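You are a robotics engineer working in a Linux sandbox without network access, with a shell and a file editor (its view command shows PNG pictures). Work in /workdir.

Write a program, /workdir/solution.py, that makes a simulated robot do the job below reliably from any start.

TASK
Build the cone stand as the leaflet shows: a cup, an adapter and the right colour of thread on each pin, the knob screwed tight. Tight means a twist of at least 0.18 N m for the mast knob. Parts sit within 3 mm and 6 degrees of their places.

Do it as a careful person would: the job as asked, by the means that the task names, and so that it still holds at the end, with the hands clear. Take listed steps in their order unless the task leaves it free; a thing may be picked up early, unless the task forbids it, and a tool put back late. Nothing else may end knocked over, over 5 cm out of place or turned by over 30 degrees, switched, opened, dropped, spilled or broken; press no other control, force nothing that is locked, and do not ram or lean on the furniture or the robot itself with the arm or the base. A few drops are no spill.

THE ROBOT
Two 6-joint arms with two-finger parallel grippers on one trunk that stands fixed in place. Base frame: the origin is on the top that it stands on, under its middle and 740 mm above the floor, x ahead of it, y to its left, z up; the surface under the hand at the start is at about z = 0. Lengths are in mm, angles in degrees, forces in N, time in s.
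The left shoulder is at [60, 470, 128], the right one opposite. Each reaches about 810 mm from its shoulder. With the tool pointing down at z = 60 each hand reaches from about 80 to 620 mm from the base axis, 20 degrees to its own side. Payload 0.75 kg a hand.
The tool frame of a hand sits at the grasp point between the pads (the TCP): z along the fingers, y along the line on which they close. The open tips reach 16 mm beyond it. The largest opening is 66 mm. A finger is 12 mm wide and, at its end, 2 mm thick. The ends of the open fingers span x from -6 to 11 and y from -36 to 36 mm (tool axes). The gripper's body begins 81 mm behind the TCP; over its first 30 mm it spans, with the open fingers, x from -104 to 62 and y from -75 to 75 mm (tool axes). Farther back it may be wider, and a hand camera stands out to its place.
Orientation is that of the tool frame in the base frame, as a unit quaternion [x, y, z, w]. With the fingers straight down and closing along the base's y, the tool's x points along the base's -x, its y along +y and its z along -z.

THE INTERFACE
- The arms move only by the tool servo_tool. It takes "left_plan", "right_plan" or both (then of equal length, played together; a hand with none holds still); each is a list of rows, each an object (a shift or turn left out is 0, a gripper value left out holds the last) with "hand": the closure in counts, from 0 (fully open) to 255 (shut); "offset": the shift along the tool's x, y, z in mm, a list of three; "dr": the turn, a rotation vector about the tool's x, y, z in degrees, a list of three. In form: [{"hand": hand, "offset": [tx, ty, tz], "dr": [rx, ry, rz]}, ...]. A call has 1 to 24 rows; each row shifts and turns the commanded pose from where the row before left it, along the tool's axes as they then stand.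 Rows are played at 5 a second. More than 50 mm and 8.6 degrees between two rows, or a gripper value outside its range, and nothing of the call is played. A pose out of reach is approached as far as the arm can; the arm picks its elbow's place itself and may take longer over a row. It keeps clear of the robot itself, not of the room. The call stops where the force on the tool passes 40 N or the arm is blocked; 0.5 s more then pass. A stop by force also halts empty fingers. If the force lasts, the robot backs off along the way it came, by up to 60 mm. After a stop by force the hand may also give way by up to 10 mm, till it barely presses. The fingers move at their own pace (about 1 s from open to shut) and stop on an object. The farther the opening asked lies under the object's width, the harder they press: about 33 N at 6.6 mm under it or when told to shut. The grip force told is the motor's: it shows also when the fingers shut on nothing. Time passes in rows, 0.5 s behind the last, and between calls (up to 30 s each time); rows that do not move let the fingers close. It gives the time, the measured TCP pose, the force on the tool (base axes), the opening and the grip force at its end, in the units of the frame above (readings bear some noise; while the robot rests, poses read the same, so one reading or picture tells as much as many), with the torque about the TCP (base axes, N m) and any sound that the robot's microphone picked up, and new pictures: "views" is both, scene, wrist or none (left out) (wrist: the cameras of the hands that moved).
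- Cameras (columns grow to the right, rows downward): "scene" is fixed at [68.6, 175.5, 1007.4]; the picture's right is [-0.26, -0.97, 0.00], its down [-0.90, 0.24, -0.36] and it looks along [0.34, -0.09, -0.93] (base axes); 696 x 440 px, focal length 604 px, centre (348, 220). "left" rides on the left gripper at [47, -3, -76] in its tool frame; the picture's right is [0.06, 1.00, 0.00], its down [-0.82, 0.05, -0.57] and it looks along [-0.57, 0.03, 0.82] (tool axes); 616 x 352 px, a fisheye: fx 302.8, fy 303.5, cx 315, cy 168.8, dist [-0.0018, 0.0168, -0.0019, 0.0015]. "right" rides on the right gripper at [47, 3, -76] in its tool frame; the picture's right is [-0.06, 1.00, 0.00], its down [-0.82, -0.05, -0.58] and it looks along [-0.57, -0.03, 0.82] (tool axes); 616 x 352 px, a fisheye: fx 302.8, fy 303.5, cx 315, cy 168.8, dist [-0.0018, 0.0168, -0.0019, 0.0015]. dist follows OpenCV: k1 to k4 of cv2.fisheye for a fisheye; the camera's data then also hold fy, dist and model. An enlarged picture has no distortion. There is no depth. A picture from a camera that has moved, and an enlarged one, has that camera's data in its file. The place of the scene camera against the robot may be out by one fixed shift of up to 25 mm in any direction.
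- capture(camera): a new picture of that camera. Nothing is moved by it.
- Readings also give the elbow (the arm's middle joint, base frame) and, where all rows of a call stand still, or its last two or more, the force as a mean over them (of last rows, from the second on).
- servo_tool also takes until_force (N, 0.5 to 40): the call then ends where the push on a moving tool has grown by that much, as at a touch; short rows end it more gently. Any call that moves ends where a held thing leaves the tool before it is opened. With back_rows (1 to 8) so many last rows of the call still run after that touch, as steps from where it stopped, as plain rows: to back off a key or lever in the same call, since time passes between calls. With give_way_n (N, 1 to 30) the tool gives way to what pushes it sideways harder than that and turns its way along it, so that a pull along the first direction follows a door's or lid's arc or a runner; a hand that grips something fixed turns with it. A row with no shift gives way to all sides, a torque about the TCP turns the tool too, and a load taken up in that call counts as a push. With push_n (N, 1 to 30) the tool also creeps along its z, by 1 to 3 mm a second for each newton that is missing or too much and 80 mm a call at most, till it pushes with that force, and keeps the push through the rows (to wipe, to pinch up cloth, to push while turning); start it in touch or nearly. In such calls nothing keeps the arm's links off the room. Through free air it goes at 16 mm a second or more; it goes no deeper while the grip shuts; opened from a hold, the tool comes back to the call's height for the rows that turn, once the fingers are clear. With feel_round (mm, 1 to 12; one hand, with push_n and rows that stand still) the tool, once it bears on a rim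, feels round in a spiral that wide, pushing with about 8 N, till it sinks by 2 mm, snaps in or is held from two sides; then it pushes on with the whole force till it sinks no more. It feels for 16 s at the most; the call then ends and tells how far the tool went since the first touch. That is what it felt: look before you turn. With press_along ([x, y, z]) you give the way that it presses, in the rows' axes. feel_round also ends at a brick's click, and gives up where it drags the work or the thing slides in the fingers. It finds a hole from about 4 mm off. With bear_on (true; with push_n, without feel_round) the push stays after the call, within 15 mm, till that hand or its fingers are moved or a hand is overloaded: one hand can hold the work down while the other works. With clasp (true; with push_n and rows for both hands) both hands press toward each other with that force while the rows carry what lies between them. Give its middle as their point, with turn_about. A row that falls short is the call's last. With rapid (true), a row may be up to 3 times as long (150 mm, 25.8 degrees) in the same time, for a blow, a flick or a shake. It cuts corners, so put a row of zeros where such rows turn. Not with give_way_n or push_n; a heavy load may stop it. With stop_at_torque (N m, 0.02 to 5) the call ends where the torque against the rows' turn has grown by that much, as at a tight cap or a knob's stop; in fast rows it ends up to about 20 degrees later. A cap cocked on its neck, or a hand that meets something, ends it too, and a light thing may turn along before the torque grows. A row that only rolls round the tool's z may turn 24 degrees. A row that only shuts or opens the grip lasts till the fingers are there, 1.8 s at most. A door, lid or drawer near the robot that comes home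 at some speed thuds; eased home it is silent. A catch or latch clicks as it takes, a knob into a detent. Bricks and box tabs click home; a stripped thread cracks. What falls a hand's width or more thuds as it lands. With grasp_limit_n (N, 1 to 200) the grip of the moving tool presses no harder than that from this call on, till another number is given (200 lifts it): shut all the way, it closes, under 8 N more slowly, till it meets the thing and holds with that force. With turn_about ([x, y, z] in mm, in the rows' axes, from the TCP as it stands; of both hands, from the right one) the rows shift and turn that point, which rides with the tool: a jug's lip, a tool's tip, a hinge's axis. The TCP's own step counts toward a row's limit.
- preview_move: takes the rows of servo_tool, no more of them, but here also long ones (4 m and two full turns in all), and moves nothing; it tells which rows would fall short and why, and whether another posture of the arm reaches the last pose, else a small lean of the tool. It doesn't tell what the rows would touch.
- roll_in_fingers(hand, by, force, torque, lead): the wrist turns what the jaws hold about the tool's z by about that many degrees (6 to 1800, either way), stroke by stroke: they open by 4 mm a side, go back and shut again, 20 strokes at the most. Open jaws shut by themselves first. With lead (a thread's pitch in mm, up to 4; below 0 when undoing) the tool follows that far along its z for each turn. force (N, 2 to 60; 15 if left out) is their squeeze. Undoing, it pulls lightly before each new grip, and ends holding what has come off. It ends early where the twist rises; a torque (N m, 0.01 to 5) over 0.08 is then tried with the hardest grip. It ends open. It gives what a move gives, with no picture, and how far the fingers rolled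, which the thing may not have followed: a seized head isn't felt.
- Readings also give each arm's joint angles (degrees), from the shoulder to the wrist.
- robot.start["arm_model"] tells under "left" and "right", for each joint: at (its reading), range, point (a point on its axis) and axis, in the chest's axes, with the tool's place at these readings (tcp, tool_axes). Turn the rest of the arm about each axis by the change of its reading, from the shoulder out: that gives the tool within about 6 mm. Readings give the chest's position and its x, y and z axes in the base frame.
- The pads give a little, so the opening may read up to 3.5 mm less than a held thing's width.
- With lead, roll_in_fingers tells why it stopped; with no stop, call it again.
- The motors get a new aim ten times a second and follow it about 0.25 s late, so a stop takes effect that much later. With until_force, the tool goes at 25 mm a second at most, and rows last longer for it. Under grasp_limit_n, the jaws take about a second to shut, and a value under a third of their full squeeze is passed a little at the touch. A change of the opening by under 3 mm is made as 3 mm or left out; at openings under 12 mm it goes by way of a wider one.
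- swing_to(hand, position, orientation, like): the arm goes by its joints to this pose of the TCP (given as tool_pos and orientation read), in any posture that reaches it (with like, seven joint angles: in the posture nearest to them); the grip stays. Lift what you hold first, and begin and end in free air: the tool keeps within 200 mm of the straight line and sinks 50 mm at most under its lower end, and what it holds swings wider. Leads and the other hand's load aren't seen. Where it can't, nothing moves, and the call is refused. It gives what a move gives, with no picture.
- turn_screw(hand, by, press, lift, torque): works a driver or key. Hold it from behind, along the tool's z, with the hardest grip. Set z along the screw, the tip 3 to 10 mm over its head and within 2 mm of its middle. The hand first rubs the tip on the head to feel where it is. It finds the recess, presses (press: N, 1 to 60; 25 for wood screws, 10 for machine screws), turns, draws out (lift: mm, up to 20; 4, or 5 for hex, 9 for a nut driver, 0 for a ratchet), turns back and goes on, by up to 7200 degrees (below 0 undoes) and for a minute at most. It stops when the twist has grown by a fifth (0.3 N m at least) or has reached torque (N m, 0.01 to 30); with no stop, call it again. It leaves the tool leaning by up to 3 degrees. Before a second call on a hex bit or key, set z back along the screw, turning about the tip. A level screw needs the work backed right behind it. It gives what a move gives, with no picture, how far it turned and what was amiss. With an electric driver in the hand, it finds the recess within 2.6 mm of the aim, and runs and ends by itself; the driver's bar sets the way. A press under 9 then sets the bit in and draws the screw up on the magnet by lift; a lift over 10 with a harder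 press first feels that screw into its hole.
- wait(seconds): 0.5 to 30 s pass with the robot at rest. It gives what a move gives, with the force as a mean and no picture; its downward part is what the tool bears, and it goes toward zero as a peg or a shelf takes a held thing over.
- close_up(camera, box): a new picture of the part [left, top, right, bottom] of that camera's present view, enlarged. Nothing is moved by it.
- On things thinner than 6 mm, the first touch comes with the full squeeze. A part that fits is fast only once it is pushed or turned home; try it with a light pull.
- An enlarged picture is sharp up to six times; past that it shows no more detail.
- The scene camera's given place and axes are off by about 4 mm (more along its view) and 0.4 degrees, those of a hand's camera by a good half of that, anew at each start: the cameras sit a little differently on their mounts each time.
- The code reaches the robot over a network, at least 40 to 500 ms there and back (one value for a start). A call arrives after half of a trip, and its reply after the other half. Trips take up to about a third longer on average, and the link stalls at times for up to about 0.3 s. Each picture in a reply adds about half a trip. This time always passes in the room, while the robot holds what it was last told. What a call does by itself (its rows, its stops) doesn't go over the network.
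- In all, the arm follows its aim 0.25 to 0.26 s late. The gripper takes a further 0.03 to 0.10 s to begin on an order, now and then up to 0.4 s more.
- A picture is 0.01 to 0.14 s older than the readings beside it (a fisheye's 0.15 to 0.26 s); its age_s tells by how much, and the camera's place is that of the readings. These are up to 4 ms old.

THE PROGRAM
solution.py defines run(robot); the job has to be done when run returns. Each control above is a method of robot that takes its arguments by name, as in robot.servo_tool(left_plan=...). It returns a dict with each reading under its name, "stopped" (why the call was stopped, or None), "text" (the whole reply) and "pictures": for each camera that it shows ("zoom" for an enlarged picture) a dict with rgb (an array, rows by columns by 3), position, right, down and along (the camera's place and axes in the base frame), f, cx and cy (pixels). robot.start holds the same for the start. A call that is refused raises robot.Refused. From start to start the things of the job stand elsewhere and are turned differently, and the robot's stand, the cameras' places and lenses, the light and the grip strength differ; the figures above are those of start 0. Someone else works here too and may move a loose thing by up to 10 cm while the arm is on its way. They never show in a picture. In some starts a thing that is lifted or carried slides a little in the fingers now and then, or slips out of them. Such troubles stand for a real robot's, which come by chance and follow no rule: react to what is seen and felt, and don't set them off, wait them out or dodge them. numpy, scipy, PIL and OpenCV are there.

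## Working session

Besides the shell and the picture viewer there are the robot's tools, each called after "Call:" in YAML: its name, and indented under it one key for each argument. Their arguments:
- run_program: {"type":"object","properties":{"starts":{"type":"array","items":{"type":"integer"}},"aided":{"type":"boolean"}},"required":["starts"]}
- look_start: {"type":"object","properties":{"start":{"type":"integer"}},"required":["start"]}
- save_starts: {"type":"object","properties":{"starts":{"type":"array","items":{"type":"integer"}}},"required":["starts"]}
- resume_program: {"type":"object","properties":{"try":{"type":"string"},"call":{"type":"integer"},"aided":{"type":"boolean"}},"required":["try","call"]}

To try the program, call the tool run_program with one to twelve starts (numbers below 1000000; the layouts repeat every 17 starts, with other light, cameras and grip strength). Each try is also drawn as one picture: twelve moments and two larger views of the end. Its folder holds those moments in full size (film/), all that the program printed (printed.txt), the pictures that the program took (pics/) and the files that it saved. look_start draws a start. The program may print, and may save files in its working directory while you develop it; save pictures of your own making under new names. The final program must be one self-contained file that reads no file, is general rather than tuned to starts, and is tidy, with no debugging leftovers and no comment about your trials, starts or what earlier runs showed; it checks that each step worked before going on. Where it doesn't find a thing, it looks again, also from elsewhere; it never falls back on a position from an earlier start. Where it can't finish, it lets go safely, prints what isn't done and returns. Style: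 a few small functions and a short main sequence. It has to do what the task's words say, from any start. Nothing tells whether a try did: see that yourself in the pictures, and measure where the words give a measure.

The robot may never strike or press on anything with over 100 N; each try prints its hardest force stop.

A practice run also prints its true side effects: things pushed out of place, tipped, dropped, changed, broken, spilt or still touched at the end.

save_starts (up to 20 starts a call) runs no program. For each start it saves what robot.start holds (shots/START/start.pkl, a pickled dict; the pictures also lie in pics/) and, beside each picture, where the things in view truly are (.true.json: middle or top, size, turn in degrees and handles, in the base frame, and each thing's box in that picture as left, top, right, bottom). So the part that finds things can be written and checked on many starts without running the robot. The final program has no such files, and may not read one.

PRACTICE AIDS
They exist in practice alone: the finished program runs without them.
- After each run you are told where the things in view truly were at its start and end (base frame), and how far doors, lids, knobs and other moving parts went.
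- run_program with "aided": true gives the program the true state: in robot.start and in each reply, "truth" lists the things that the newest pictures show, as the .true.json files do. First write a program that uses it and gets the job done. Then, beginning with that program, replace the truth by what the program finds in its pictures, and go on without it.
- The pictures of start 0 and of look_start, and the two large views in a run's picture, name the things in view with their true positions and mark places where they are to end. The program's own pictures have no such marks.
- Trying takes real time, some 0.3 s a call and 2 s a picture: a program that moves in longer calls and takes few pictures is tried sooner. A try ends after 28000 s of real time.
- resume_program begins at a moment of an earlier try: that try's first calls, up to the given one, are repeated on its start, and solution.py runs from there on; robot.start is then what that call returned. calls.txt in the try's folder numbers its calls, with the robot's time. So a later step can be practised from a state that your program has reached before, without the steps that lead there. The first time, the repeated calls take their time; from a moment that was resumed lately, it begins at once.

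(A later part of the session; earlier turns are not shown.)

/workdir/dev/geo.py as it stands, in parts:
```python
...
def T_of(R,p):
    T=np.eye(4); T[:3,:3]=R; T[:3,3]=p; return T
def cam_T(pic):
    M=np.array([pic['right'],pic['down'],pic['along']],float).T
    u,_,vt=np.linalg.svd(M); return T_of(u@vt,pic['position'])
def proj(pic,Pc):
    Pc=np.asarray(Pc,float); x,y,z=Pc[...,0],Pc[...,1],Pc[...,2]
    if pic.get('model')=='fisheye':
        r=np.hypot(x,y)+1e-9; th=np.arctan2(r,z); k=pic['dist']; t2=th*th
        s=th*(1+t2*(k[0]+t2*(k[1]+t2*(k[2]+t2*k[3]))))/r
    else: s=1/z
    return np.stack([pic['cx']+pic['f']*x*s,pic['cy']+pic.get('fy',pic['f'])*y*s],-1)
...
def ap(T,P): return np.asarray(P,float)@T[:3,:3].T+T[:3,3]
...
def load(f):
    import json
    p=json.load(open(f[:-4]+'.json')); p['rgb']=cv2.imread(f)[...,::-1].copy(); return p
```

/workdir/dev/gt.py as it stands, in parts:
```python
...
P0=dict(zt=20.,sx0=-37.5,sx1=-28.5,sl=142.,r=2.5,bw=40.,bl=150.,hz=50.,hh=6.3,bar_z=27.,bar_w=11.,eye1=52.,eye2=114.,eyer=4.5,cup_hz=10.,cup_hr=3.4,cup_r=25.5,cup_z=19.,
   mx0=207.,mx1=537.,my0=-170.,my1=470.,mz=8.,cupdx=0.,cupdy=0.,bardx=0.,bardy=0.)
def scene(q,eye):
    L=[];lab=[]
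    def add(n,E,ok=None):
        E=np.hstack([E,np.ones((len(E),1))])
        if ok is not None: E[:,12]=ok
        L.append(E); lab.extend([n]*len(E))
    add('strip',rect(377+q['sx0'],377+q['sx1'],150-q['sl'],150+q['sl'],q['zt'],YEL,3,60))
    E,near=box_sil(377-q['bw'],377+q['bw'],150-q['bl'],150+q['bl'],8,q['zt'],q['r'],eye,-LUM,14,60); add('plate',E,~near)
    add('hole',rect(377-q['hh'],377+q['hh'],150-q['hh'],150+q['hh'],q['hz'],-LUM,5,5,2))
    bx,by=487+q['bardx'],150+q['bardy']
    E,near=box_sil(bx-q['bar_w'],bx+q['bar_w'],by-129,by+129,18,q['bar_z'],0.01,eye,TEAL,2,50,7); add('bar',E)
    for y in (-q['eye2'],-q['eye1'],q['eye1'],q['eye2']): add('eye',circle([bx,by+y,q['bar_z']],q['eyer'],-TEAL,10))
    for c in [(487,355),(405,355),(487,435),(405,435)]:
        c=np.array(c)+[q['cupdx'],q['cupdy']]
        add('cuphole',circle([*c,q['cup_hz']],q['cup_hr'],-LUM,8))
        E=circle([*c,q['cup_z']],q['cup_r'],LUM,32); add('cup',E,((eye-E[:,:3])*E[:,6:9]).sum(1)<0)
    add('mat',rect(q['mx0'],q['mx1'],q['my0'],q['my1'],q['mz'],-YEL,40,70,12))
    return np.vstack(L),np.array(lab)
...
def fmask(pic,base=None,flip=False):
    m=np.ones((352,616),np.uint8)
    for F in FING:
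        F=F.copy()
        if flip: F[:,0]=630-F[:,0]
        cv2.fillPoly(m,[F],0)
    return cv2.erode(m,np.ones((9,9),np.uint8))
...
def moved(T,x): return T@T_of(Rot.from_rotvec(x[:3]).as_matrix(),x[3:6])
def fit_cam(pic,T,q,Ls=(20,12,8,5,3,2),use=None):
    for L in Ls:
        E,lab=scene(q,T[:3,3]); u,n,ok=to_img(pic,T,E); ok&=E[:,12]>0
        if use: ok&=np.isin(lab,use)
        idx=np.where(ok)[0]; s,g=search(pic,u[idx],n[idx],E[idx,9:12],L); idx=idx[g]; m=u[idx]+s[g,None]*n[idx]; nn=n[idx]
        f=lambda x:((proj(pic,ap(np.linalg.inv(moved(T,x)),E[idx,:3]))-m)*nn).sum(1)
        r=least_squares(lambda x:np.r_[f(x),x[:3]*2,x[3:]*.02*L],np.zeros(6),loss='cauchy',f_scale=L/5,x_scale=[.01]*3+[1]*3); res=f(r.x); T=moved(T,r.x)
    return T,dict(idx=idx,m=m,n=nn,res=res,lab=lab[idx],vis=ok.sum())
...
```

View /tmp/a.png

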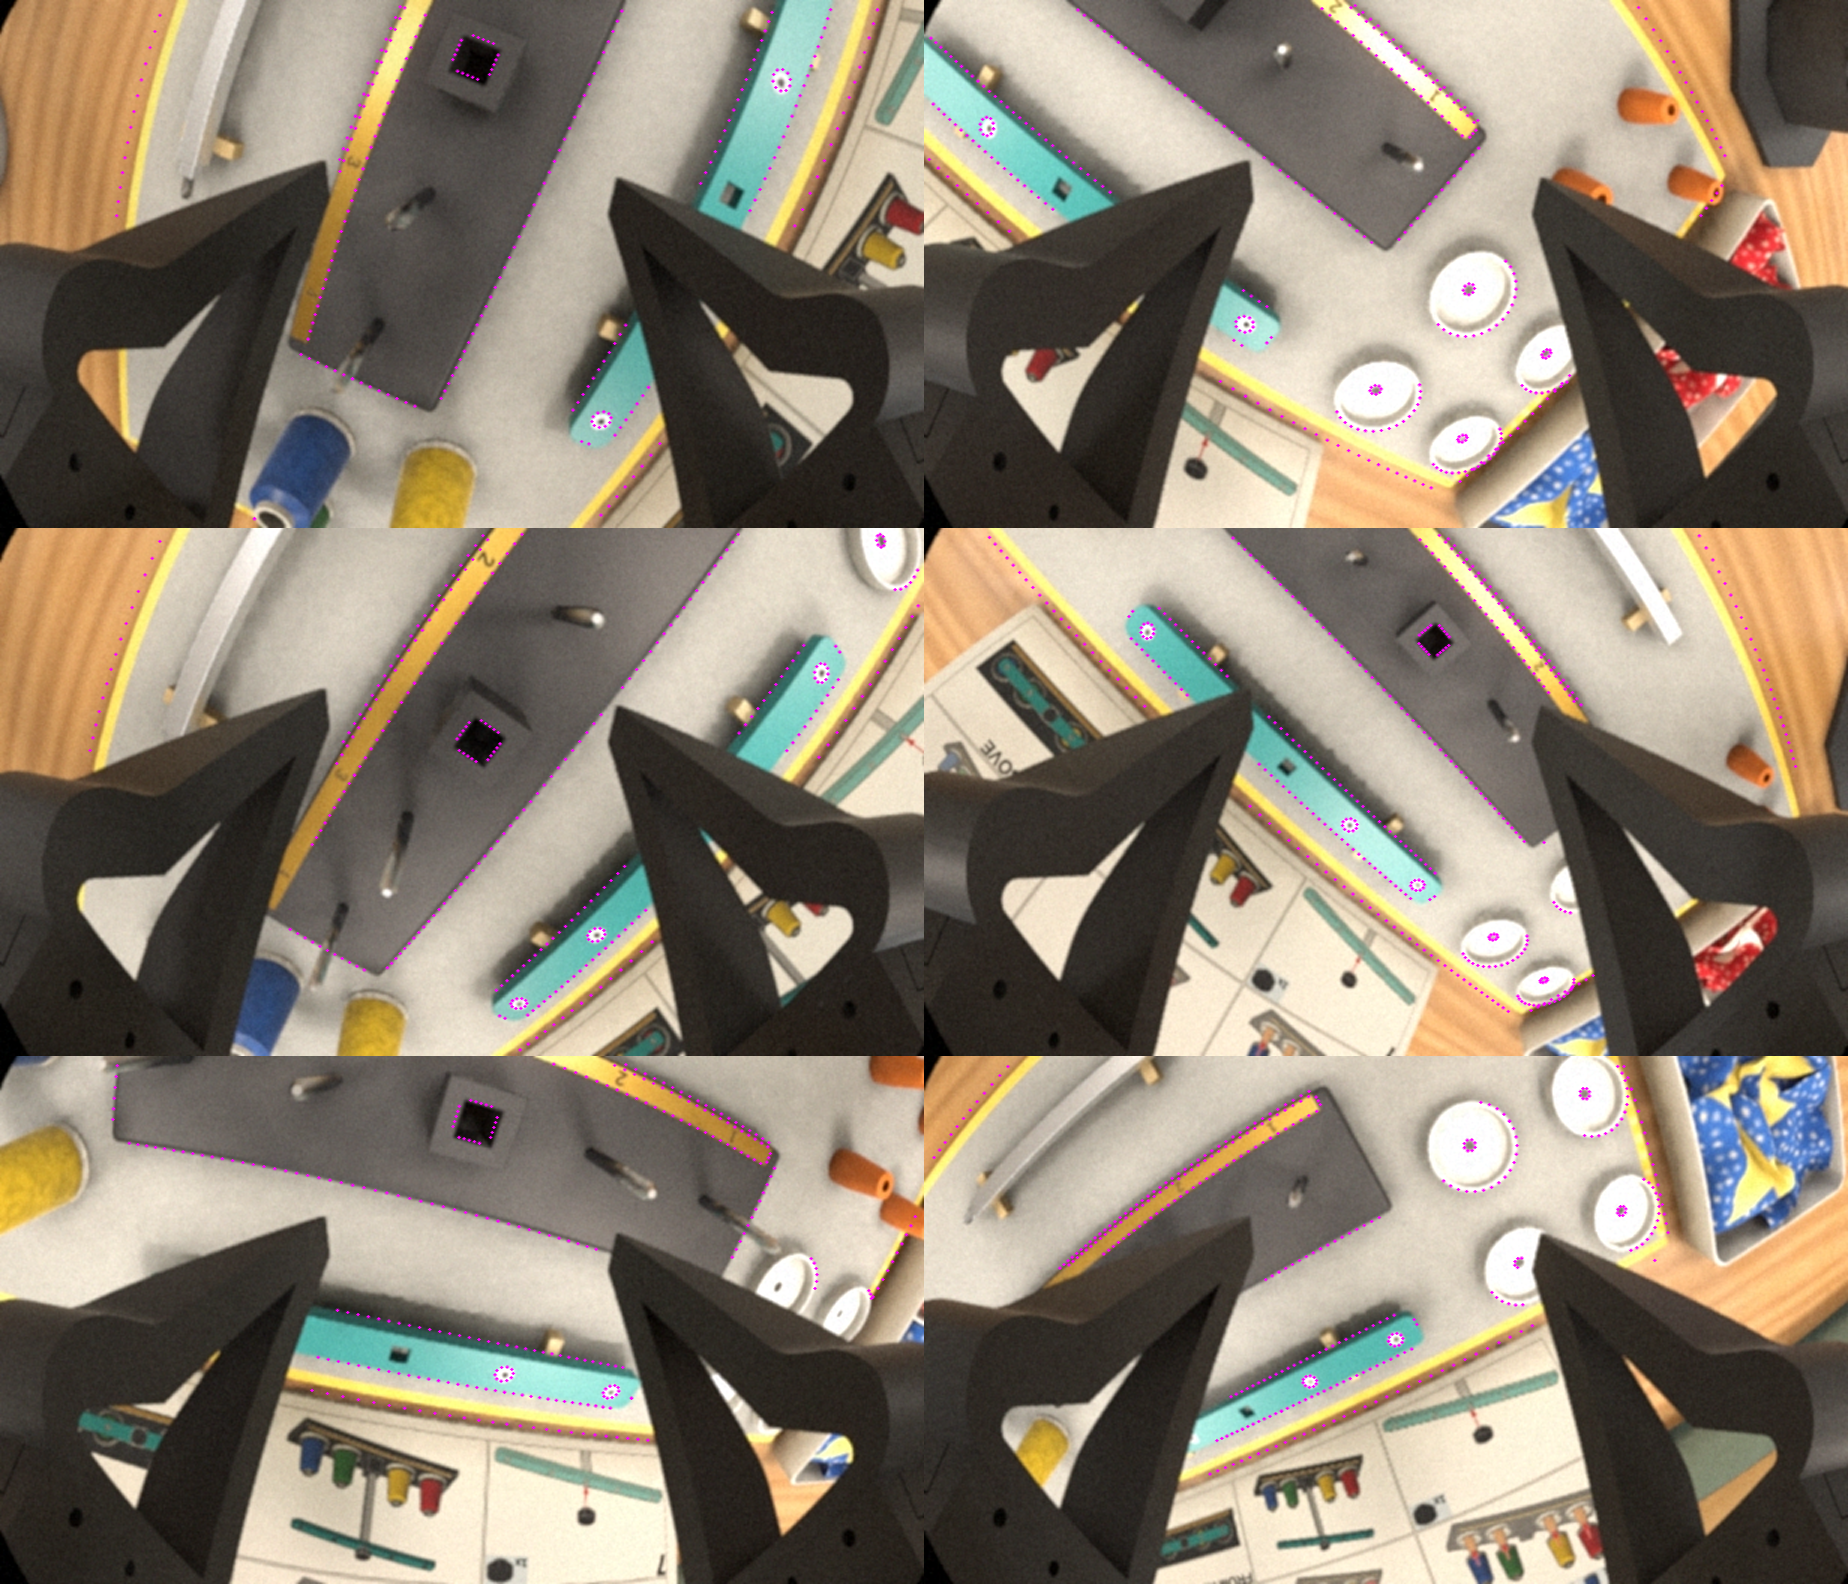

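```bash
cd /workdir/dev; sed -i "s/150+q\['sl'\],q\['zt'\],YEL,3,60/150+q['sl'],q['zt'],np.array([.7,.3,0]),3,60/; s/mx0=207.,mx1=537.,my0=-170.,my1=470./mx0=222.,mx1=522.,my0=-175.,my1=465./" gt.py; cat > t2.py <<'E'
from gt import *
import pickle
from scipy.sparse import lil_matrix
log=pickle.load(open('../runs/004_start0/log.pkl','rb'))
pics=[r['pictures']['left'] for r in log]
for p in pics: p['mask']=fmask(p)
q=dict(P0); USE=['strip','plate','bar','cup','cuphole','eye','hole']
Ts=[fit_cam(p,cam_T(p),q,use=USE)[0] for p in pics]
names=[k for k in q if k not in('bl','mz','bar_z')]
for it in range(4):
    obs=[]
    for i,p in enumerate(pics):
        Ts[i],info=fit_cam(p,Ts[i],q,Ls=(3,2) if it else (8,),use=USE+['mat']); obs.append(info)
    def fi(i,qq,x):
        T=moved(Ts[i],x); E=scene(qq,Ts[i][:3,3])[0][obs[i]['idx']]
        return ((proj(pics[i],ap(np.linalg.inv(T),E[:,:3]))-obs[i]['m'])*obs[i]['n']).sum(1)
    for gn in range(3):
        H=np.eye(len(names))*1e-2; g=np.zeros(len(names)); keep=[]
        for i in range(len(pics)):
            r=fi(i,q,np.zeros(6)); w=1/np.sqrt(1+(r/(.4 if it else 2))**2)
            A=np.array([(fi(i,q,np.eye(6)[k]*1e-4)-r)/1e-4 for k in range(6)]).T*w[:,None]
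            B=np.array([(fi(i,{**q,n:q[n]+.01},np.zeros(6))-r)/.01 for n in names]).T*w[:,None]
            Ap=np.linalg.pinv(A); Bp=B-A@(Ap@B); H+=Bp.T@Bp; g+=Bp.T@(r*w); keep.append((Ap,B,r*w))
        d=-np.linalg.solve(H,g)
        for n,v in zip(names,d): q[n]+=v
        for i,(Ap,B,r) in enumerate(keep): Ts[i]=moved(Ts[i],-Ap@(r+B@d))
    print({k:round(float(v),2) for k,v in q.items()})
    res=np.concatenate([o['res'] for o in obs]); lab=np.concatenate([o['lab'] for o in obs])
    print({l:(int((lab==l).sum()),round(float(np.median(abs(res[lab==l]))),2)) for l in set(lab.tolist())})
pickle.dump((q,Ts),open('gt004.pkl','wb'))
E
time python3 t2.py
```

```text
{'zt': 20.87, 'sx0': -37.82, 'sx1': -28.47, 'sl': 140.58, 'r': 4.09, 'bw': 40.15, 'bl': 150.0, 'hz': 50.94, 'hh': 6.2, 'bar_z': 27.0, 'bar_w': 10.48, 'eye1': 52.01, 'eye2': 114.05, 'eyer': 4.56, 'cup_hz': 11.01, 'cup_hr': 2.64, 'cup_r': 25.69, 'cup_z': 19.29, 'mx0': 220.6, 'mx1': 524.06, 'my0': -161.68, 'my1': 462.15, 'mz': 8.0, 'cupdx': 0.33, 'cupdy': -0.0, 'bardx': 0.36, 'bardy': -0.06}
{'strip': (1594, 0.29), 'plate': (2035, 0.21), 'mat': (1749, 0.84), 'cuphole': (455, 0.79), 'cup': (944, 0.45), 'hole': (307, 0.47), 'eye': (699, 0.3), 'bar': (2064, 0.59)}
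{'zt': 21.01, 'sx0': -37.94, 'sx1': -28.55, 'sl': 140.52, 'r': 4.41, 'bw': 40.1, 'bl': 150.0, 'hz': 51.06, 'hh': 6.19, 'bar_z': 27.0, 'bar_w': 10.61, 'eye1': 51.98, 'eye2': 114.02, 'eyer': 4.56, 'cup_hz': 11.1, 'cup_hr': 2.63, 'cup_r': 25.69, 'cup_z': 19.81, 'mx0': 220.33, 'mx1': 523.93, 'my0': -161.39, 'my1': 461.85, 'mz': 8.0, 'cupdx': 0.24, 'cupdy': 0.04, 'bardx': 0.16, 'bardy': -0.01}
{'strip': (1581, 0.15), 'plate': (2033, 0.1), 'mat': (1702, 0.14), 'cuphole': (457, 0.2), 'cup': (939, 0.18), 'hole': (307, 0.28), 'eye': (700, 0.19), 'bar': (2030, 0.21)}
{'zt': 21.02, 'sx0': -37.95, 'sx1': -28.56, 'sl': 140.51, 'r': 4.44, 'bw': 40.09, 'bl': 150.0, 'hz': 51.03, 'hh': 6.19, 'bar_z': 27.0, 'bar_w': 10.63, 'eye1': 51.98, 'eye2': 114.02, 'eyer': 4.56, 'cup_hz': 11.12, 'cup_hr': 2.63, 'cup_r': 25.68, 'cup_z': 19.85, 'mx0': 220.35, 'mx1': 523.93, 'my0': -161.35, 'my1': 461.77, 'mz': 8.0, 'cupdx': 0.22, 'cupdy': 0.03, 'bardx': 0.13, 'bardy': -0.0}
{'strip': (1583, 0.13), 'plate': (2033, 0.09), 'mat': (1716, 0.13), 'cuphole': (457, 0.2), 'cup': (940, 0.14), 'hole': (307, 0.23), 'eye': (699, 0.19), 'bar': (2023, 0.17)}
{'zt': 21.02, 'sx0': -37.95, 'sx1': -28.56, 'sl': 140.51, 'r': 4.45, 'bw': 40.09, 'bl': 150.0, 'hz': 51.02, 'hh': 6.19, 'bar_z': 27.0, 'bar_w': 10.63, 'eye1': 51.98, 'eye2': 114.02, 'eyer': 4.56, 'cup_hz': 11.12, 'cup_hr': 2.63, 'cup_r': 25.68, 'cup_z': 19.85, 'mx0': 220.35, 'mx1': 523.93, 'my0': -161.33, 'my1': 461.76, 'mz': 8.0, 'cupdx': 0.22, 'cupdy': 0.03, 'bardx': 0.13, 'bardy': -0.0}
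{'strip': (1583, 0.13), 'plate': (2034, 0.09), 'mat': (1717, 0.13), 'cuphole': (457, 0.2), 'cup': (939, 0.14), 'hole': (307, 0.22), 'eye': (699, 0.2), 'bar': (2023, 0.17)}
real	0m29.166s
user	0m23.051s
sys	0m0.197s
```

```bash
cd /workdir/dev; cat > kin.py <<'E'
from geo import *
def skew(a): return np.array([[0,-a[2],a[1]],[a[2],0,-a[0]],[-a[1],a[0],0]])
class Kin:
    def __init__(s,start,h):
        m=start['arm_model'][h]; k=[0,1,3,4,5,6]; C=T_of(np.array(start['chest axes']).T,start['chest position'])
        s.at=np.radians(np.array(m['at'])[k]); s.pt=ap(C,np.array(m['point'])[k]); s.ax=np.array(m['axis'])[k]@C[:3,:3].T; s.ax/=np.linalg.norm(s.ax,axis=1,keepdims=True)
        s.T0=C@T_of(Rot.from_matrix(np.array(m['tool_axes']).T).as_matrix(),m['tcp'])
    def fk(s,q,full=False):
        T=np.eye(4); A=[];P=[];Ts=[]
        for a,p,d in zip(s.ax,s.pt,q-s.at):
            A.append(T[:3,:3]@a); P.append(ap(T,p)); K=skew(a); R=np.eye(3)+np.sin(d)*K+(1-np.cos(d))*K@K; T=T@T_of(R,p-R@p); Ts.append(T)
        T=T@s.T0
        return (T,np.array(A),np.array(P),Ts) if full else T
    def jac(s,q):
        T,A,P,_=s.fk(q,True); return T,np.vstack([np.cross(A,T[:3,3]-P).T,A.T])
    def ik(s,G,q):
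        q=q.copy()
        for _ in range(30):
            T,J=s.jac(q); e=np.r_[G[:3,3]-T[:3,3],Rot.from_matrix(G[:3,:3]@T[:3,:3].T).as_rotvec()]
            d=np.linalg.solve(J,e); q+=d*min(1,.3/abs(d).max())
            if abs(d).max()<1e-6: break
        return q
def read_T(r,h): return T_of(Rot.from_quat(r[h+'_orientation']).as_matrix(),r[h+'_tool_pos'])
def read_q(r,h): return np.radians(np.array(r[h+'_joint angles'])[[0,1,3,4,5,6]])
def diff(A,B): return np.r_[B[:3,3]-A[:3,3],Rot.from_matrix(B[:3,:3]@A[:3,:3].T).as_rotvec(degrees=True)]
E
cat > t3.py <<'E'
from gt import *
from kin import *
import pickle
log=pickle.load(open('../runs/004_start0/log.pkl','rb')); st=pickle.load(open('../shots/0/start.pkl','rb'))
q,Ts=pickle.load(open('gt004.pkl','rb')); K=Kin(st,'left')
print('fk vs reading'); 
D=np.array([diff(K.fk(read_q(r,'left')),read_T(r,'left')) for r in log]); print(D.mean(0),D.std(0))
X=[np.linalg.inv(read_T(r,'left'))@cam_T(r['pictures']['left']) for r in log]; print(np.mean(X,0),np.std(X,0))
X=np.mean(X,0); X[:3,:3]=Rot.from_matrix(X[:3,:3]).as_matrix()
for r,T in zip(log,Ts):
    Tt=T@np.linalg.inv(X); qr=K.ik(cam_T(r['pictures']['left'])@np.linalg.inv(X),read_q(r,'left')); qt=K.ik(Tt,qr)
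    print(np.degrees(qr).round(),diff(read_T(r,'left'),Tt),np.degrees(qt-qr))
E
python3 t3.py
```

```text
fk vs reading
[ 0.24 -0.18 -0.18  0.02 -0.   -0.02] [0.22 0.22 0.31 0.06 0.06 0.05]
[[  0.06  -0.82  -0.57  47.  ]
 [  1.     0.05   0.03  -2.92]
 [  0.    -0.57   0.82 -76.1 ]
 [  0.     0.     0.     1.  ]] [[0.   0.   0.   0.17]
 [0.   0.   0.   0.19]
 [0.   0.   0.   0.13]
 [0.   0.   0.   0.  ]]
[ 46.  47.  41.   1. 112. -22.] [ 1.01  0.2  -1.11  0.89 -1.95 -2.62] [ 0.95 -0.58  1.18 -2.74 -1.23 -1.91]
[27. 21. 79. 13. 97. 70.] [-1.46 -0.64 -2.49  1.78 -1.6  -3.22] [ 1.49 -0.12  0.22 -2.86 -0.43 -1.4 ]
[ 45.  27.  76.   1.  91. -10.] [ 1.33  0.95 -0.78  1.12 -2.24 -3.46] [ 1.12 -0.42  0.79 -2.89 -1.   -1.71]
[39. 22. 70. 12. 89. 86.] [-1.25 -1.98 -2.84  1.9  -2.17 -2.8 ] [ 1.53  0.06  0.05 -3.   -0.4  -1.35]
[42. 29. 70.  3. 89. 59.] [-0.66 -1.17 -1.19  1.73 -2.05 -3.3 ] [ 1.45 -0.12  0.39 -2.98 -0.57 -1.45]
[30.  9. 88. -3. 93.  3.] [ 0.53  2.4  -0.08  1.92 -1.92 -3.25] [ 1.2  -0.7   1.04 -2.93 -1.07 -1.71]
[48. 22. 76. -5. 80. 85.] [-0.51 -2.68 -0.38  2.07 -2.13 -3.2 ] [ 1.48  0.18 -0.01 -3.   -0.2  -1.35]
[ 39.  12.  88.  -9. 101.  -1.] [ 2.04  1.92  1.19  1.52 -1.58 -3.48] [ 1.18 -0.49  0.7  -2.85 -0.79 -1.76]
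[ 54.  38.  50.  -7. 101.  78.] [-1.04 -2.79 -0.13  1.68 -2.01 -2.82] [ 1.4   0.26 -0.16 -2.93 -0.11 -1.57]
[50. 27. 74. -0. 76. 50.] [-1.14 -1.23 -1.19  1.69 -2.61 -3.46] [ 1.42 -0.14  0.51 -3.17 -0.71 -1.31]
[ 27.   8.  99.   2.  88. -32.] [ 1.54  3.28 -0.82  1.67 -1.72 -3.62] [ 1.04 -0.48  0.67 -2.83 -0.92 -1.79]
[20.  8. 97. 10. 87. -2.] [-1.    3.09 -2.18  1.91 -1.89 -3.54] [ 1.2  -0.67  0.92 -2.96 -1.02 -1.72]
[36. 26. 65.  8. 94. 25.] [-0.93  0.22 -1.88  1.98 -2.33 -2.93] [ 1.31 -0.45  0.8  -3.02 -0.84 -1.64]
[ 39.   3.  99. -10.  74.  84.] [ 0.23 -1.94  0.45  2.47 -1.73 -3.4 ] [ 1.66  0.03  0.24 -3.06 -0.27 -1.09]
[11. 17. 95. 23. 83. 37.] [-3.72  1.   -3.65  2.26 -1.59 -3.63] [ 1.4  -0.56  0.73 -2.99 -0.92 -1.54]
[26.  0. 99.  1. 89. 55.] [-0.3   1.26 -0.67  2.25 -1.53 -3.37] [ 1.58 -0.32  0.54 -2.92 -0.54 -1.34]
[20.  8. 99.  9. 75. 12.] [-1.43  2.07 -1.8   2.3  -1.96 -3.59] [ 1.32 -0.65  0.94 -3.05 -1.02 -1.54]
[ 45.   8.  96. -14.  88. -18.] [ 3.5   0.99  1.87  1.52 -1.88 -3.67] [ 1.04 -0.38  0.58 -2.83 -0.82 -1.83]
[ 45.  31.  56. -14. 110. -18.] [ 1.73  0.16  1.7   1.43 -1.68 -2.87] [ 1.02 -0.47  0.85 -2.77 -0.91 -1.85]
[48. 18. 75. -7. 90. 45.] [-0.49 -0.9  -0.02  2.04 -2.38 -3.06] [ 1.57 -0.35  0.81 -3.17 -0.75 -1.24]
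[ 45.  43.  46.   3. 101.  10.] [-0.18  0.17 -0.96  1.34 -2.41 -2.9 ] [ 1.15 -0.78  1.51 -2.94 -1.35 -1.79]
[ 35.  32.  65.   6. 101.  14.] [-0.3   0.83 -1.31  1.53 -1.88 -3.17] [ 1.25 -0.47  0.81 -2.93 -0.84 -1.71]
[ 39.  49.  29.   8. 122.  44.] [-1.78 -1.76 -1.77  1.34 -1.88 -2.26] [ 1.31 -0.62  1.24 -2.95 -0.97 -1.8 ]
[ 25.   2. 111.   6.  64.  51.] [-1.34  0.25 -1.38  2.41 -1.83 -3.8 ] [ 1.72 -0.37  0.68 -3.26 -0.81 -0.94]
[50. 14. 94. -1. 68. 59.] [-0.83 -1.5  -1.1   1.83 -2.53 -3.59] [ 1.61 -0.05  0.35 -3.31 -0.59 -1.01]
[ 48.  47.  26.  -1. 109. -15.] [ 0.74 -0.61 -0.73  1.48 -2.45 -2.07] [ 0.97 -1.23  2.58 -2.84 -1.9  -1.86]
[ 20.  -0. 101.   8.  78. -15.] [-0.59  2.97 -2.01  2.45 -2.17 -3.41] [ 1.23 -0.7   1.02 -3.05 -1.18 -1.65]
[39. 26. 71. -2. 90. 89.] [-0.04 -2.34 -0.82  2.07 -1.64 -3.31] [ 1.5   0.28 -0.19 -2.9  -0.07 -1.37]
[18. 15. 86. 22. 87. 60.] [-2.4  -0.1  -3.82  2.32 -1.78 -3.27] [ 1.46 -0.33  0.5  -2.99 -0.66 -1.49]
```

```bash
cd /workdir/dev; cat > t4.py <<'E'
from gt import *
from kin import *
import pickle
log=pickle.load(open('../runs/004_start0/log.pkl','rb')); st=pickle.load(open('../shots/0/start.pkl','rb'))
q,Ts=pickle.load(open('gt004.pkl','rb')); K=Kin(st,'left')
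X=np.mean([np.linalg.inv(read_T(r,'left'))@cam_T(r['pictures']['left']) for r in log],0); X[:3,:3]=Rot.from_matrix(X[:3,:3]).as_matrix()
Q=[K.ik(read_T(r,'left'),read_q(r,'left')) for r in log]
def grav(q):
    T,A,P,_=K.fk(q,True); pts=[(P[1]+P[2])/2,(P[2]+P[4])/2,(P[4]+T[:3,3])/2]; m=[1.3,1.3,.9]; first=[1,2,5]
    return np.array([sum(mm*np.cross(p-P[j],[0,0,-9.81e-3])@A[j] for p,mm,f in zip(pts,m,first) if j<=f) for j in range(6)])
G=[grav(q) for q in Q]
def mv(x): return T_of(Rot.from_rotvec(np.radians(x[3:])).as_matrix(),x[:3])
def run(name,use):
    def res(x):
        x=x*use; out=[]
        for q,g,T in zip(Q,G,Ts):
            M=mv(x[12:18])@K.fk(q+np.radians(x[:6]+x[18:24]*g+x[24:30]*np.sin(q)+x[30:36]*np.cos(q)))@mv(x[6:12])
            out.append(diff(M,T@np.linalg.inv(X))*[1,1,1,3,3,3])
        return np.array(out)
    r=least_squares(lambda x:np.r_[res(x).ravel(),x*.05],np.zeros(36)); R=res(r.x)/[1,1,1,3,3,3]
    print(name,'rms',R.std(0)); print('  ',(r.x*use).reshape(6,6)[np.array(use).reshape(6,6).any(1)]); return R
u=lambda *k:np.array([1. if i//6 in k else 0 for i in range(36)])
run('off',u(0)); run('off+tool',u(0,1)); run('world+tool',u(1,2)); R=run('off+tool+grav',u(0,1,3)); run('off+tool+world',u(0,1,2)); run('off+tool+world+grav',u(0,1,2,3)); run('all',u(0,1,2,3,4,5))
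for r,e in zip(log,R): print(e,r['left_contact_force'])
E
python3 t4.py
```

```text
off rms [0.83 1.25 0.59 0.2  0.21 0.1 ]
   [[ 1.28 -0.28  0.58 -2.88 -0.72 -1.61]]
off+tool rms [0.51 0.23 0.19 0.08 0.1  0.07]
   [[ 1.09  0.05  0.16 -2.59 -0.66 -0.9 ]
 [ 2.27  0.58 -0.25 -0.35 -0.26  0.9 ]]
world+tool rms [1.44 1.52 2.33 0.42 0.5  0.45]
   [[  1.57   1.91   0.41  -1.1   -0.39   2.58]
 [  3.49   4.29 -15.4    0.98  -1.63  -0.47]]
off+tool+grav rms [0.48 0.23 0.2  0.08 0.09 0.08]
   [[ 1.08 -0.01  0.14 -2.59 -0.76 -0.9 ]
 [ 2.23  0.6  -0.56 -0.36 -0.27  0.91]
 [-0.    0.01  0.02 -0.2  -0.26 -0.06]]
off+tool+world rms [0.18 0.19 0.17 0.06 0.08 0.06]
   [[ 0.9   0.    0.07 -2.61 -0.55 -1.05]
 [ 2.27  0.88  0.11 -0.33 -0.24  1.06]
 [-0.39 -2.16 -0.85  0.07 -0.01  0.12]]
off+tool+world+grav rms [0.17 0.18 0.17 0.07 0.06 0.06]
   [[ 0.9  -0.23 -0.17 -2.64 -0.54 -1.04]
 [ 2.28  0.86 -0.38 -0.35 -0.25  1.04]
 [-0.41 -2.26 -1.56  0.05  0.04  0.1 ]
 [-0.    0.01  0.07 -0.1  -0.21 -0.01]]
all rms [0.16 0.15 0.17 0.07 0.06 0.06]
   [[ 1.18 -0.21 -0.54 -3.59 -0.76 -1.  ]
 [ 2.27  0.87 -0.01 -0.35 -0.24  1.01]
 [-0.44 -2.27 -0.88  0.04 -0.02  0.07]
 [-0.   -0.09  0.21 -1.43 -0.21  0.01]
 [-0.16  1.12 -0.22 -1.13  0.19 -0.04]
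 [-0.27  0.65 -0.11  0.99 -0.06 -0.1 ]]
[ 0.66 -0.13 -0.08 -0.05  0.15  0.18] [-3.7, 3.9, -0.9]
[-0.42 -0.4  -0.   -0.06 -0.03  0.03] [3.2, -1.5, 0.5]
[ 0.42 -0.64  0.04 -0.04 -0.    0.03] [-2.3, 2.5, 0.3]
[-0.11 -0.18 -0.44  0.    0.    0.07] [0.9, -1.6, -0.7]
[ 0.52 -0.28  0.19 -0.07  0.03  0.01] [-0.2, 0.6, -0.2]
[-0.56  0.16  0.03 -0.08 -0.09  0.05] [2.1, -1.4, 0.1]
[ 0.3  -0.12 -0.06  0.06 -0.01  0.11] [-2.2, 3.7, -0.9]
[-0.07  0.01  0.13  0.01  0.1   0.03] [2.3, -2.2, 0.9]
[ 0.44 -0.19  0.19  0.03  0.08  0.06] [-2.3, 4.3, -1.3]
[ 0.52 -0.17 -0.24  0.02 -0.03 -0.04] [2.4, -3.2, 0.2]
[-0.27 -0.61  0.09  0.13  0.06 -0.  ] [2.9, -2.2, 0.1]
[-0.54 -0.23 -0.1  -0.07 -0.09 -0.1 ] [-1.5, -0.3, -1.3]
[ 0.03 -0.01  0.2   0.12 -0.02 -0.08] [-3.4, 2.6, -1.3]
[-0.4  -0.09  0.08  0.08  0.07  0.07] [2.0, -1.6, 0.1]
[-0.63  0.04 -0.15  0.02 -0.08 -0.1 ] [-2.6, 0.1, -0.9]
[-0.76  0.05  0.1  -0.05 -0.03 -0.02] [2.6, -1.8, 0.3]
[-0.38  0.08  0.21 -0.05 -0.11 -0.08] [-3.0, 0.8, -0.2]
[ 0.31 -0.38  0.07  0.08  0.06  0.08] [0.2, 0.2, -0.8]
[ 0.45  0.08  0.08 -0.03  0.2   0.11] [-2.1, 2.1, -0.3]
[-0.33 -0.26 -0.11  0.16 -0.07  0.05] [4.3, -1.9, 0.3]
[ 0.7   0.22  0.38 -0.06 -0.02 -0.03] [-3.7, 2.9, -0.9]
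[ 0.34 -0.16  0.35  0.02  0.1   0.01] [3.8, -2.2, 0.6]
[ 0.18  0.33  0.06 -0.09 -0.02  0.06] [-4.9, 3.7, -1.5]
[-0.44 -0.2  -0.15 -0.01 -0.11  0.03] [2.6, -1.3, 0.4]
[ 0.26 -0.61 -0.46  0.12 -0.04  0.1 ] [-1.1, 1.7, -0.4]
[ 0.96 -0.04  0.05  0.23  0.09  0.13] [-4.4, 3.7, -0.7]
[-0.75 -0.37 -0.05  0.15 -0.19 -0.15] [2.1, -1.3, 0.0]
[ 0.22 -0.11  0.    0.04  0.01 -0.04] [-3.7, 2.4, -0.7]
[-0.39 -0.02 -0.35  0.04 -0.09 -0.13] [3.0, -1.0, 0.6]
```

```bash
cd /workdir; cat > solution.py <<'E'
import sys; sys.path.insert(0,'/workdir/dev')
from geo import *
from kin import *
import pickle
def down(yaw=0,pitch=0,roll=0):
    return Rot.from_euler('z',yaw,degrees=True)*Rot.from_quat([0,1,0,0])*Rot.from_euler('yx',[pitch,roll],degrees=True)
def run(robot):
    log=[]; K=Kin(robot.start,'left'); rng=np.random.default_rng(1); C=None; r=None
    def rec(tag): log.append(dict(tag=tag,C=C.copy(),r={k:v for k,v in r.items() if k not in('pictures','truth','text')}))
    def swing(p,R):
        nonlocal C,r
        r=robot.swing_to(hand='left',position=list(p),orientation=list(R.as_quat())); C=T_of(R.as_matrix(),p); rec('swing')
    def go(G,n,tag):
        nonlocal C,r
        rows=[]; D=diff(C,G); C0=C
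        for i in range(n):
            s=(i+1)/n; N=T_of(Rot.from_rotvec(D[3:]*s,degrees=True).as_matrix()@C0[:3,:3],C0[:3,3]+D[:3]*s); E=np.linalg.inv(C)@N; C=N
            rows.append(dict(offset=E[:3,3].tolist(),dr=Rot.from_matrix(E[:3,:3]).as_rotvec(degrees=True).tolist()))
        r=robot.servo_tool(left_plan=rows); rec(tag)
    for p,R in [([377,264,130],down(-90)),([377,60,150],down(-90)),([300,380,120],down(0))]:
        swing(p,R); C0=C; qc=K.ik(C,read_q(r,'left'))
        for rep in range(2):
            for s in (1,-1):
                for i in range(12):
                    qc=qc+s*np.radians([.15,-.15,-.15,.3,.3,.3] if rep==0 else [.4,-.4,.4,.6,.6,.6]); go(K.fk(qc),1,f'j{rep}{s}')
                r=robot.wait(seconds=2); rec('wait')
        for i in range(12):
            G=C0.copy(); G[:3,3]+=rng.uniform(-25,25,3); G[:3,:3]=Rot.from_rotvec(rng.uniform(-4,4,3),degrees=True).as_matrix()@G[:3,:3]
            n=int(rng.choice([2,4,10])); go(G,n,f'r{n}')
            if i%3==0: r=robot.wait(seconds=1); rec('wait')
    for i in range(30):
        try: swing([rng.uniform(250,430),rng.uniform(30,400),rng.uniform(130,280)],down(rng.uniform(-90,20),rng.uniform(-30,25),rng.uniform(-10,10)))
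        except robot.Refused: pass
    swing([377,264,110],down(-90))
    for box in ([0,0,616,352],[100,0,516,352],[140,0,490,350],[165,0,465,100],[0,-100,616,352]):
        try:
            p=robot.close_up(camera='left',box=box); print(box,p['text'],{k:(v if k!='rgb' else v.shape) for k,v in p['pictures']['zoom'].items()})
        except robot.Refused as e: print(box,e)
    pickle.dump((robot.start,log),open('log.pkl','wb'))
E
```

```text
(no output)
```

Call:
run_program:
  starts: [8,13]

```text
start 8: the program ran to its end; ended at 373 s after 243 calls; force stops 0; side effects: none; picture: runs/006_start8/film.png
truly, at the start (base frame, mm): cone stand base middle [377.0, 150.0, 42.0], turned -90.0 degrees; spool cup middle [487.0, 355.0, 14.0], turned 90.0 degrees; cone adapter middle [322.0, 360.0, 26.0], turned 90.0 degrees; red embroidery cone middle [480.0, -120.0, 41.0], turned 147.0 degrees; spool cup middle [405.0, 355.0, 14.0], turned 90.0 degrees; cone adapter middle [254.0, 360.0, 26.0], turned 90.0 degrees; yellow embroidery cone middle [457.0, -55.0, 41.0], turned 90.0 degrees; spool cup middle [487.0, 435.0, 14.0], turned 90.0 degrees; cone adapter middle [322.0, 430.0, 26.0], turned 90.0 degrees; green embroidery cone middle [371.0, -119.0, 41.0], turned 170.0 degrees; spool cup middle [405.0, 435.0, 14.0], turned 90.0 degrees; cone adapter middle [254.0, 430.0, 26.0], turned 90.0 degrees; blue embroidery cone middle [367.0, -55.0, 41.0], turned 90.0 degrees; square mast middle [267.0, 146.0, 24.0], turned 133.0 degrees; thread guide bar middle [487.0, 150.0, 23.0], turned -90.0 degrees; mast knob middle [279.0, -15.0, 16.0], turned 162.0 degrees
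truly, at the end (base frame, mm): cone stand base middle [377.0, 150.0, 42.0], turned -90.0 degrees; spool cup middle [487.0, 355.0, 14.0], turned 90.0 degrees; cone adapter middle [322.0, 360.0, 26.0], turned 90.0 degrees; red embroidery cone middle [480.0, -120.0, 41.0], turned 147.0 degrees; spool cup middle [405.0, 355.0, 14.0], turned 90.0 degrees; cone adapter middle [254.0, 360.0, 26.0], turned 90.0 degrees; yellow embroidery cone middle [457.0, -55.0, 41.0], turned 90.0 degrees; spool cup middle [487.0, 435.0, 14.0], turned 90.0 degrees; cone adapter middle [322.0, 430.0, 26.0], turned 90.0 degrees; green embroidery cone middle [371.0, -119.0, 41.0], turned 170.0 degrees; spool cup middle [405.0, 435.0, 14.0], turned 90.0 degrees; cone adapter middle [254.0, 430.0, 26.0], turned 90.0 degrees; blue embroidery cone middle [367.0, -55.0, 41.0], turned 90.0 degrees; square mast middle [267.0, 146.0, 24.0], turned 133.0 degrees; thread guide bar middle [487.0, 150.0, 23.0], turned -90.0 degrees; mast knob middle [279.0, -15.0, 16.0], turned 162.0 degrees
[0, 0, 616, 352] 0.47 times; it has an f, cx and cy of its own {'position': array([374.4, 308.8, 177.3]), 'right': array([ 0.9981,  0.0567, -0.024 ]), 'down': array([ 0.0604, -0.8269,  0.5591]), 'along': array([ 0.0119, -0.5595, -0.8288]), 'f': 143.6, 'cx': 307.8, 'cy': 307.8, 'age_s': 0.258, 'rgb': (616, 616, 3)}
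[100, 0, 516, 352] 1.06 times; it has an f, cx and cy of its own {'position': array([374.3, 308.9, 177.3]), 'right': array([ 0.9981,  0.0568, -0.0241]), 'down': array([ 0.0604, -0.8268,  0.5591]), 'along': array([ 0.0119, -0.5595, -0.8288]), 'f': 321.2, 'cx': 322.8, 'cy': 293.8, 'age_s': 0.254, 'rgb': (616, 616, 3)}
[140, 0, 490, 350] 1.35 times; it has an f, cx and cy of its own {'position': array([374.3, 309. , 177.3]), 'right': array([ 0.9981,  0.0568, -0.0241]), 'down': array([ 0.0605, -0.8268,  0.5592]), 'along': array([ 0.0119, -0.5595, -0.8288]), 'f': 408.4, 'cx': 307.8, 'cy': 294.0, 'age_s': 0.234, 'rgb': (616, 616, 3)}
[165, 0, 465, 100] 1.67 times; it has an f, cx and cy of its own {'position': array([374.2, 309. , 177.3]), 'right': array([ 0.9981,  0.0569, -0.0241]), 'down': array([ 0.0606, -0.8268,  0.5592]), 'along': array([ 0.0119, -0.5596, -0.8287]), 'f': 505.4, 'cx': 307.8, 'cy': 539.1, 'age_s': 0.254, 'rgb': (616, 616, 3)}
[0, -100, 616, 352] -100 is not a number from 0 to 352

start 13: the program ran to its end; ended at 305 s after 243 calls; force stops 0; side effects: none; picture: runs/006_start13/film.png
truly, at the start (base frame, mm): cone stand base middle [377.0, 150.0, 42.0], turned -90.0 degrees; spool cup middle [487.0, 355.0, 14.0], turned 90.0 degrees; cone adapter middle [322.0, 360.0, 26.0], turned 90.0 degrees; red embroidery cone middle [526.0, -120.0, 41.0], turned 119.0 degrees; spool cup middle [405.0, 355.0, 14.0], turned 90.0 degrees; cone adapter middle [254.0, 360.0, 26.0], turned 90.0 degrees; yellow embroidery cone middle [457.0, -55.0, 41.0], turned 90.0 degrees; spool cup middle [487.0, 435.0, 14.0], turned 90.0 degrees; cone adapter middle [322.0, 430.0, 26.0], turned 90.0 degrees; green embroidery cone middle [357.0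, -167.0, 41.0], turned -95.0 degrees; spool cup middle [405.0, 435.0, 14.0], turned 90.0 degrees; cone adapter middle [254.0, 430.0, 26.0], turned 90.0 degrees; blue embroidery cone middle [367.0, -55.0, 41.0], turned 90.0 degrees; square mast middle [267.0, 146.0, 24.0], turned 134.0 degrees; thread guide bar middle [487.0, 150.0, 23.0], turned -90.0 degrees; mast knob middle [263.0, -93.0, 16.0], turned -35.0 degrees
truly, at the end (base frame, mm): cone stand base middle [377.0, 150.0, 42.0], turned -90.0 degrees; spool cup middle [487.0, 355.0, 14.0], turned 90.0 degrees; cone adapter middle [322.0, 360.0, 26.0], turned 90.0 degrees; red embroidery cone middle [526.0, -120.0, 41.0], turned 119.0 degrees; spool cup middle [405.0, 355.0, 14.0], turned 90.0 degrees; cone adapter middle [254.0, 360.0, 26.0], turned 90.0 degrees; yellow embroidery cone middle [457.0, -55.0, 41.0], turned 90.0 degrees; spool cup middle [487.0, 435.0, 14.0], turned 90.0 degrees; cone adapter middle [322.0, 430.0, 26.0], turned 90.0 degrees; green embroidery cone middle [357.0, -167.0, 41.0], turned -95.0 degrees; spool cup middle [405.0, 435.0, 14.0], turned 90.0 degrees; cone adapter middle [254.0, 430.0, 26.0], turned 90.0 degrees; blue embroidery cone middle [367.0, -55.0, 41.0], turned 90.0 degrees; square mast middle [267.0, 146.0, 24.0], turned 134.0 degrees; thread guide bar middle [487.0, 150.0, 23.0], turned -90.0 degrees; mast knob middle [263.0, -93.0, 16.0], turned -35.0 degrees
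[0, 0, 616, 352] 0.47 times; it has an f, cx and cy of its own {'position': array([375.2, 309.3, 177.3]), 'right': array([ 0.9979,  0.0609, -0.0243]), 'down': array([ 0.064 , -0.8277,  0.5575]), 'along': array([ 0.0139, -0.5579, -0.8298]), 'f': 143.6, 'cx': 307.8, 'cy': 307.8, 'age_s': 0.176, 'rgb': (616, 616, 3)}
[100, 0, 516, 352] 1.06 times; it has an f, cx and cy of its own {'position': array([374.6, 309.4, 177.7]), 'right': array([ 0.9979,  0.0613, -0.0231]), 'down': array([ 0.0636, -0.8266,  0.5592]), 'along': array([ 0.0152, -0.5595, -0.8287]), 'f': 321.2, 'cx': 322.8, 'cy': 293.8, 'age_s': 0.171, 'rgb': (616, 616, 3)}
[140, 0, 490, 350] 1.35 times; it has an f, cx and cy of its own {'position': array([374.6, 309.4, 177.6]), 'right': array([ 0.9979,  0.0613, -0.0232]), 'down': array([ 0.0637, -0.8266,  0.5592]), 'along': array([ 0.0152, -0.5595, -0.8287]), 'f': 408.4, 'cx': 307.8, 'cy': 294.0, 'age_s': 0.172, 'rgb': (616, 616, 3)}
[165, 0, 465, 100] 1.67 times; it has an f, cx and cy of its own {'position': array([374.5, 309.5, 177.6]), 'right': array([ 0.9979,  0.0613, -0.0232]), 'down': array([ 0.0637, -0.8266,  0.5592]), 'along': array([ 0.0152, -0.5595, -0.8287]), 'f': 505.4, 'cx': 307.8, 'cy': 539.1, 'age_s': 0.176, 'rgb': (616, 616, 3)}
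[0, -100, 616, 352] -100 is not a number from 0 to 352
```

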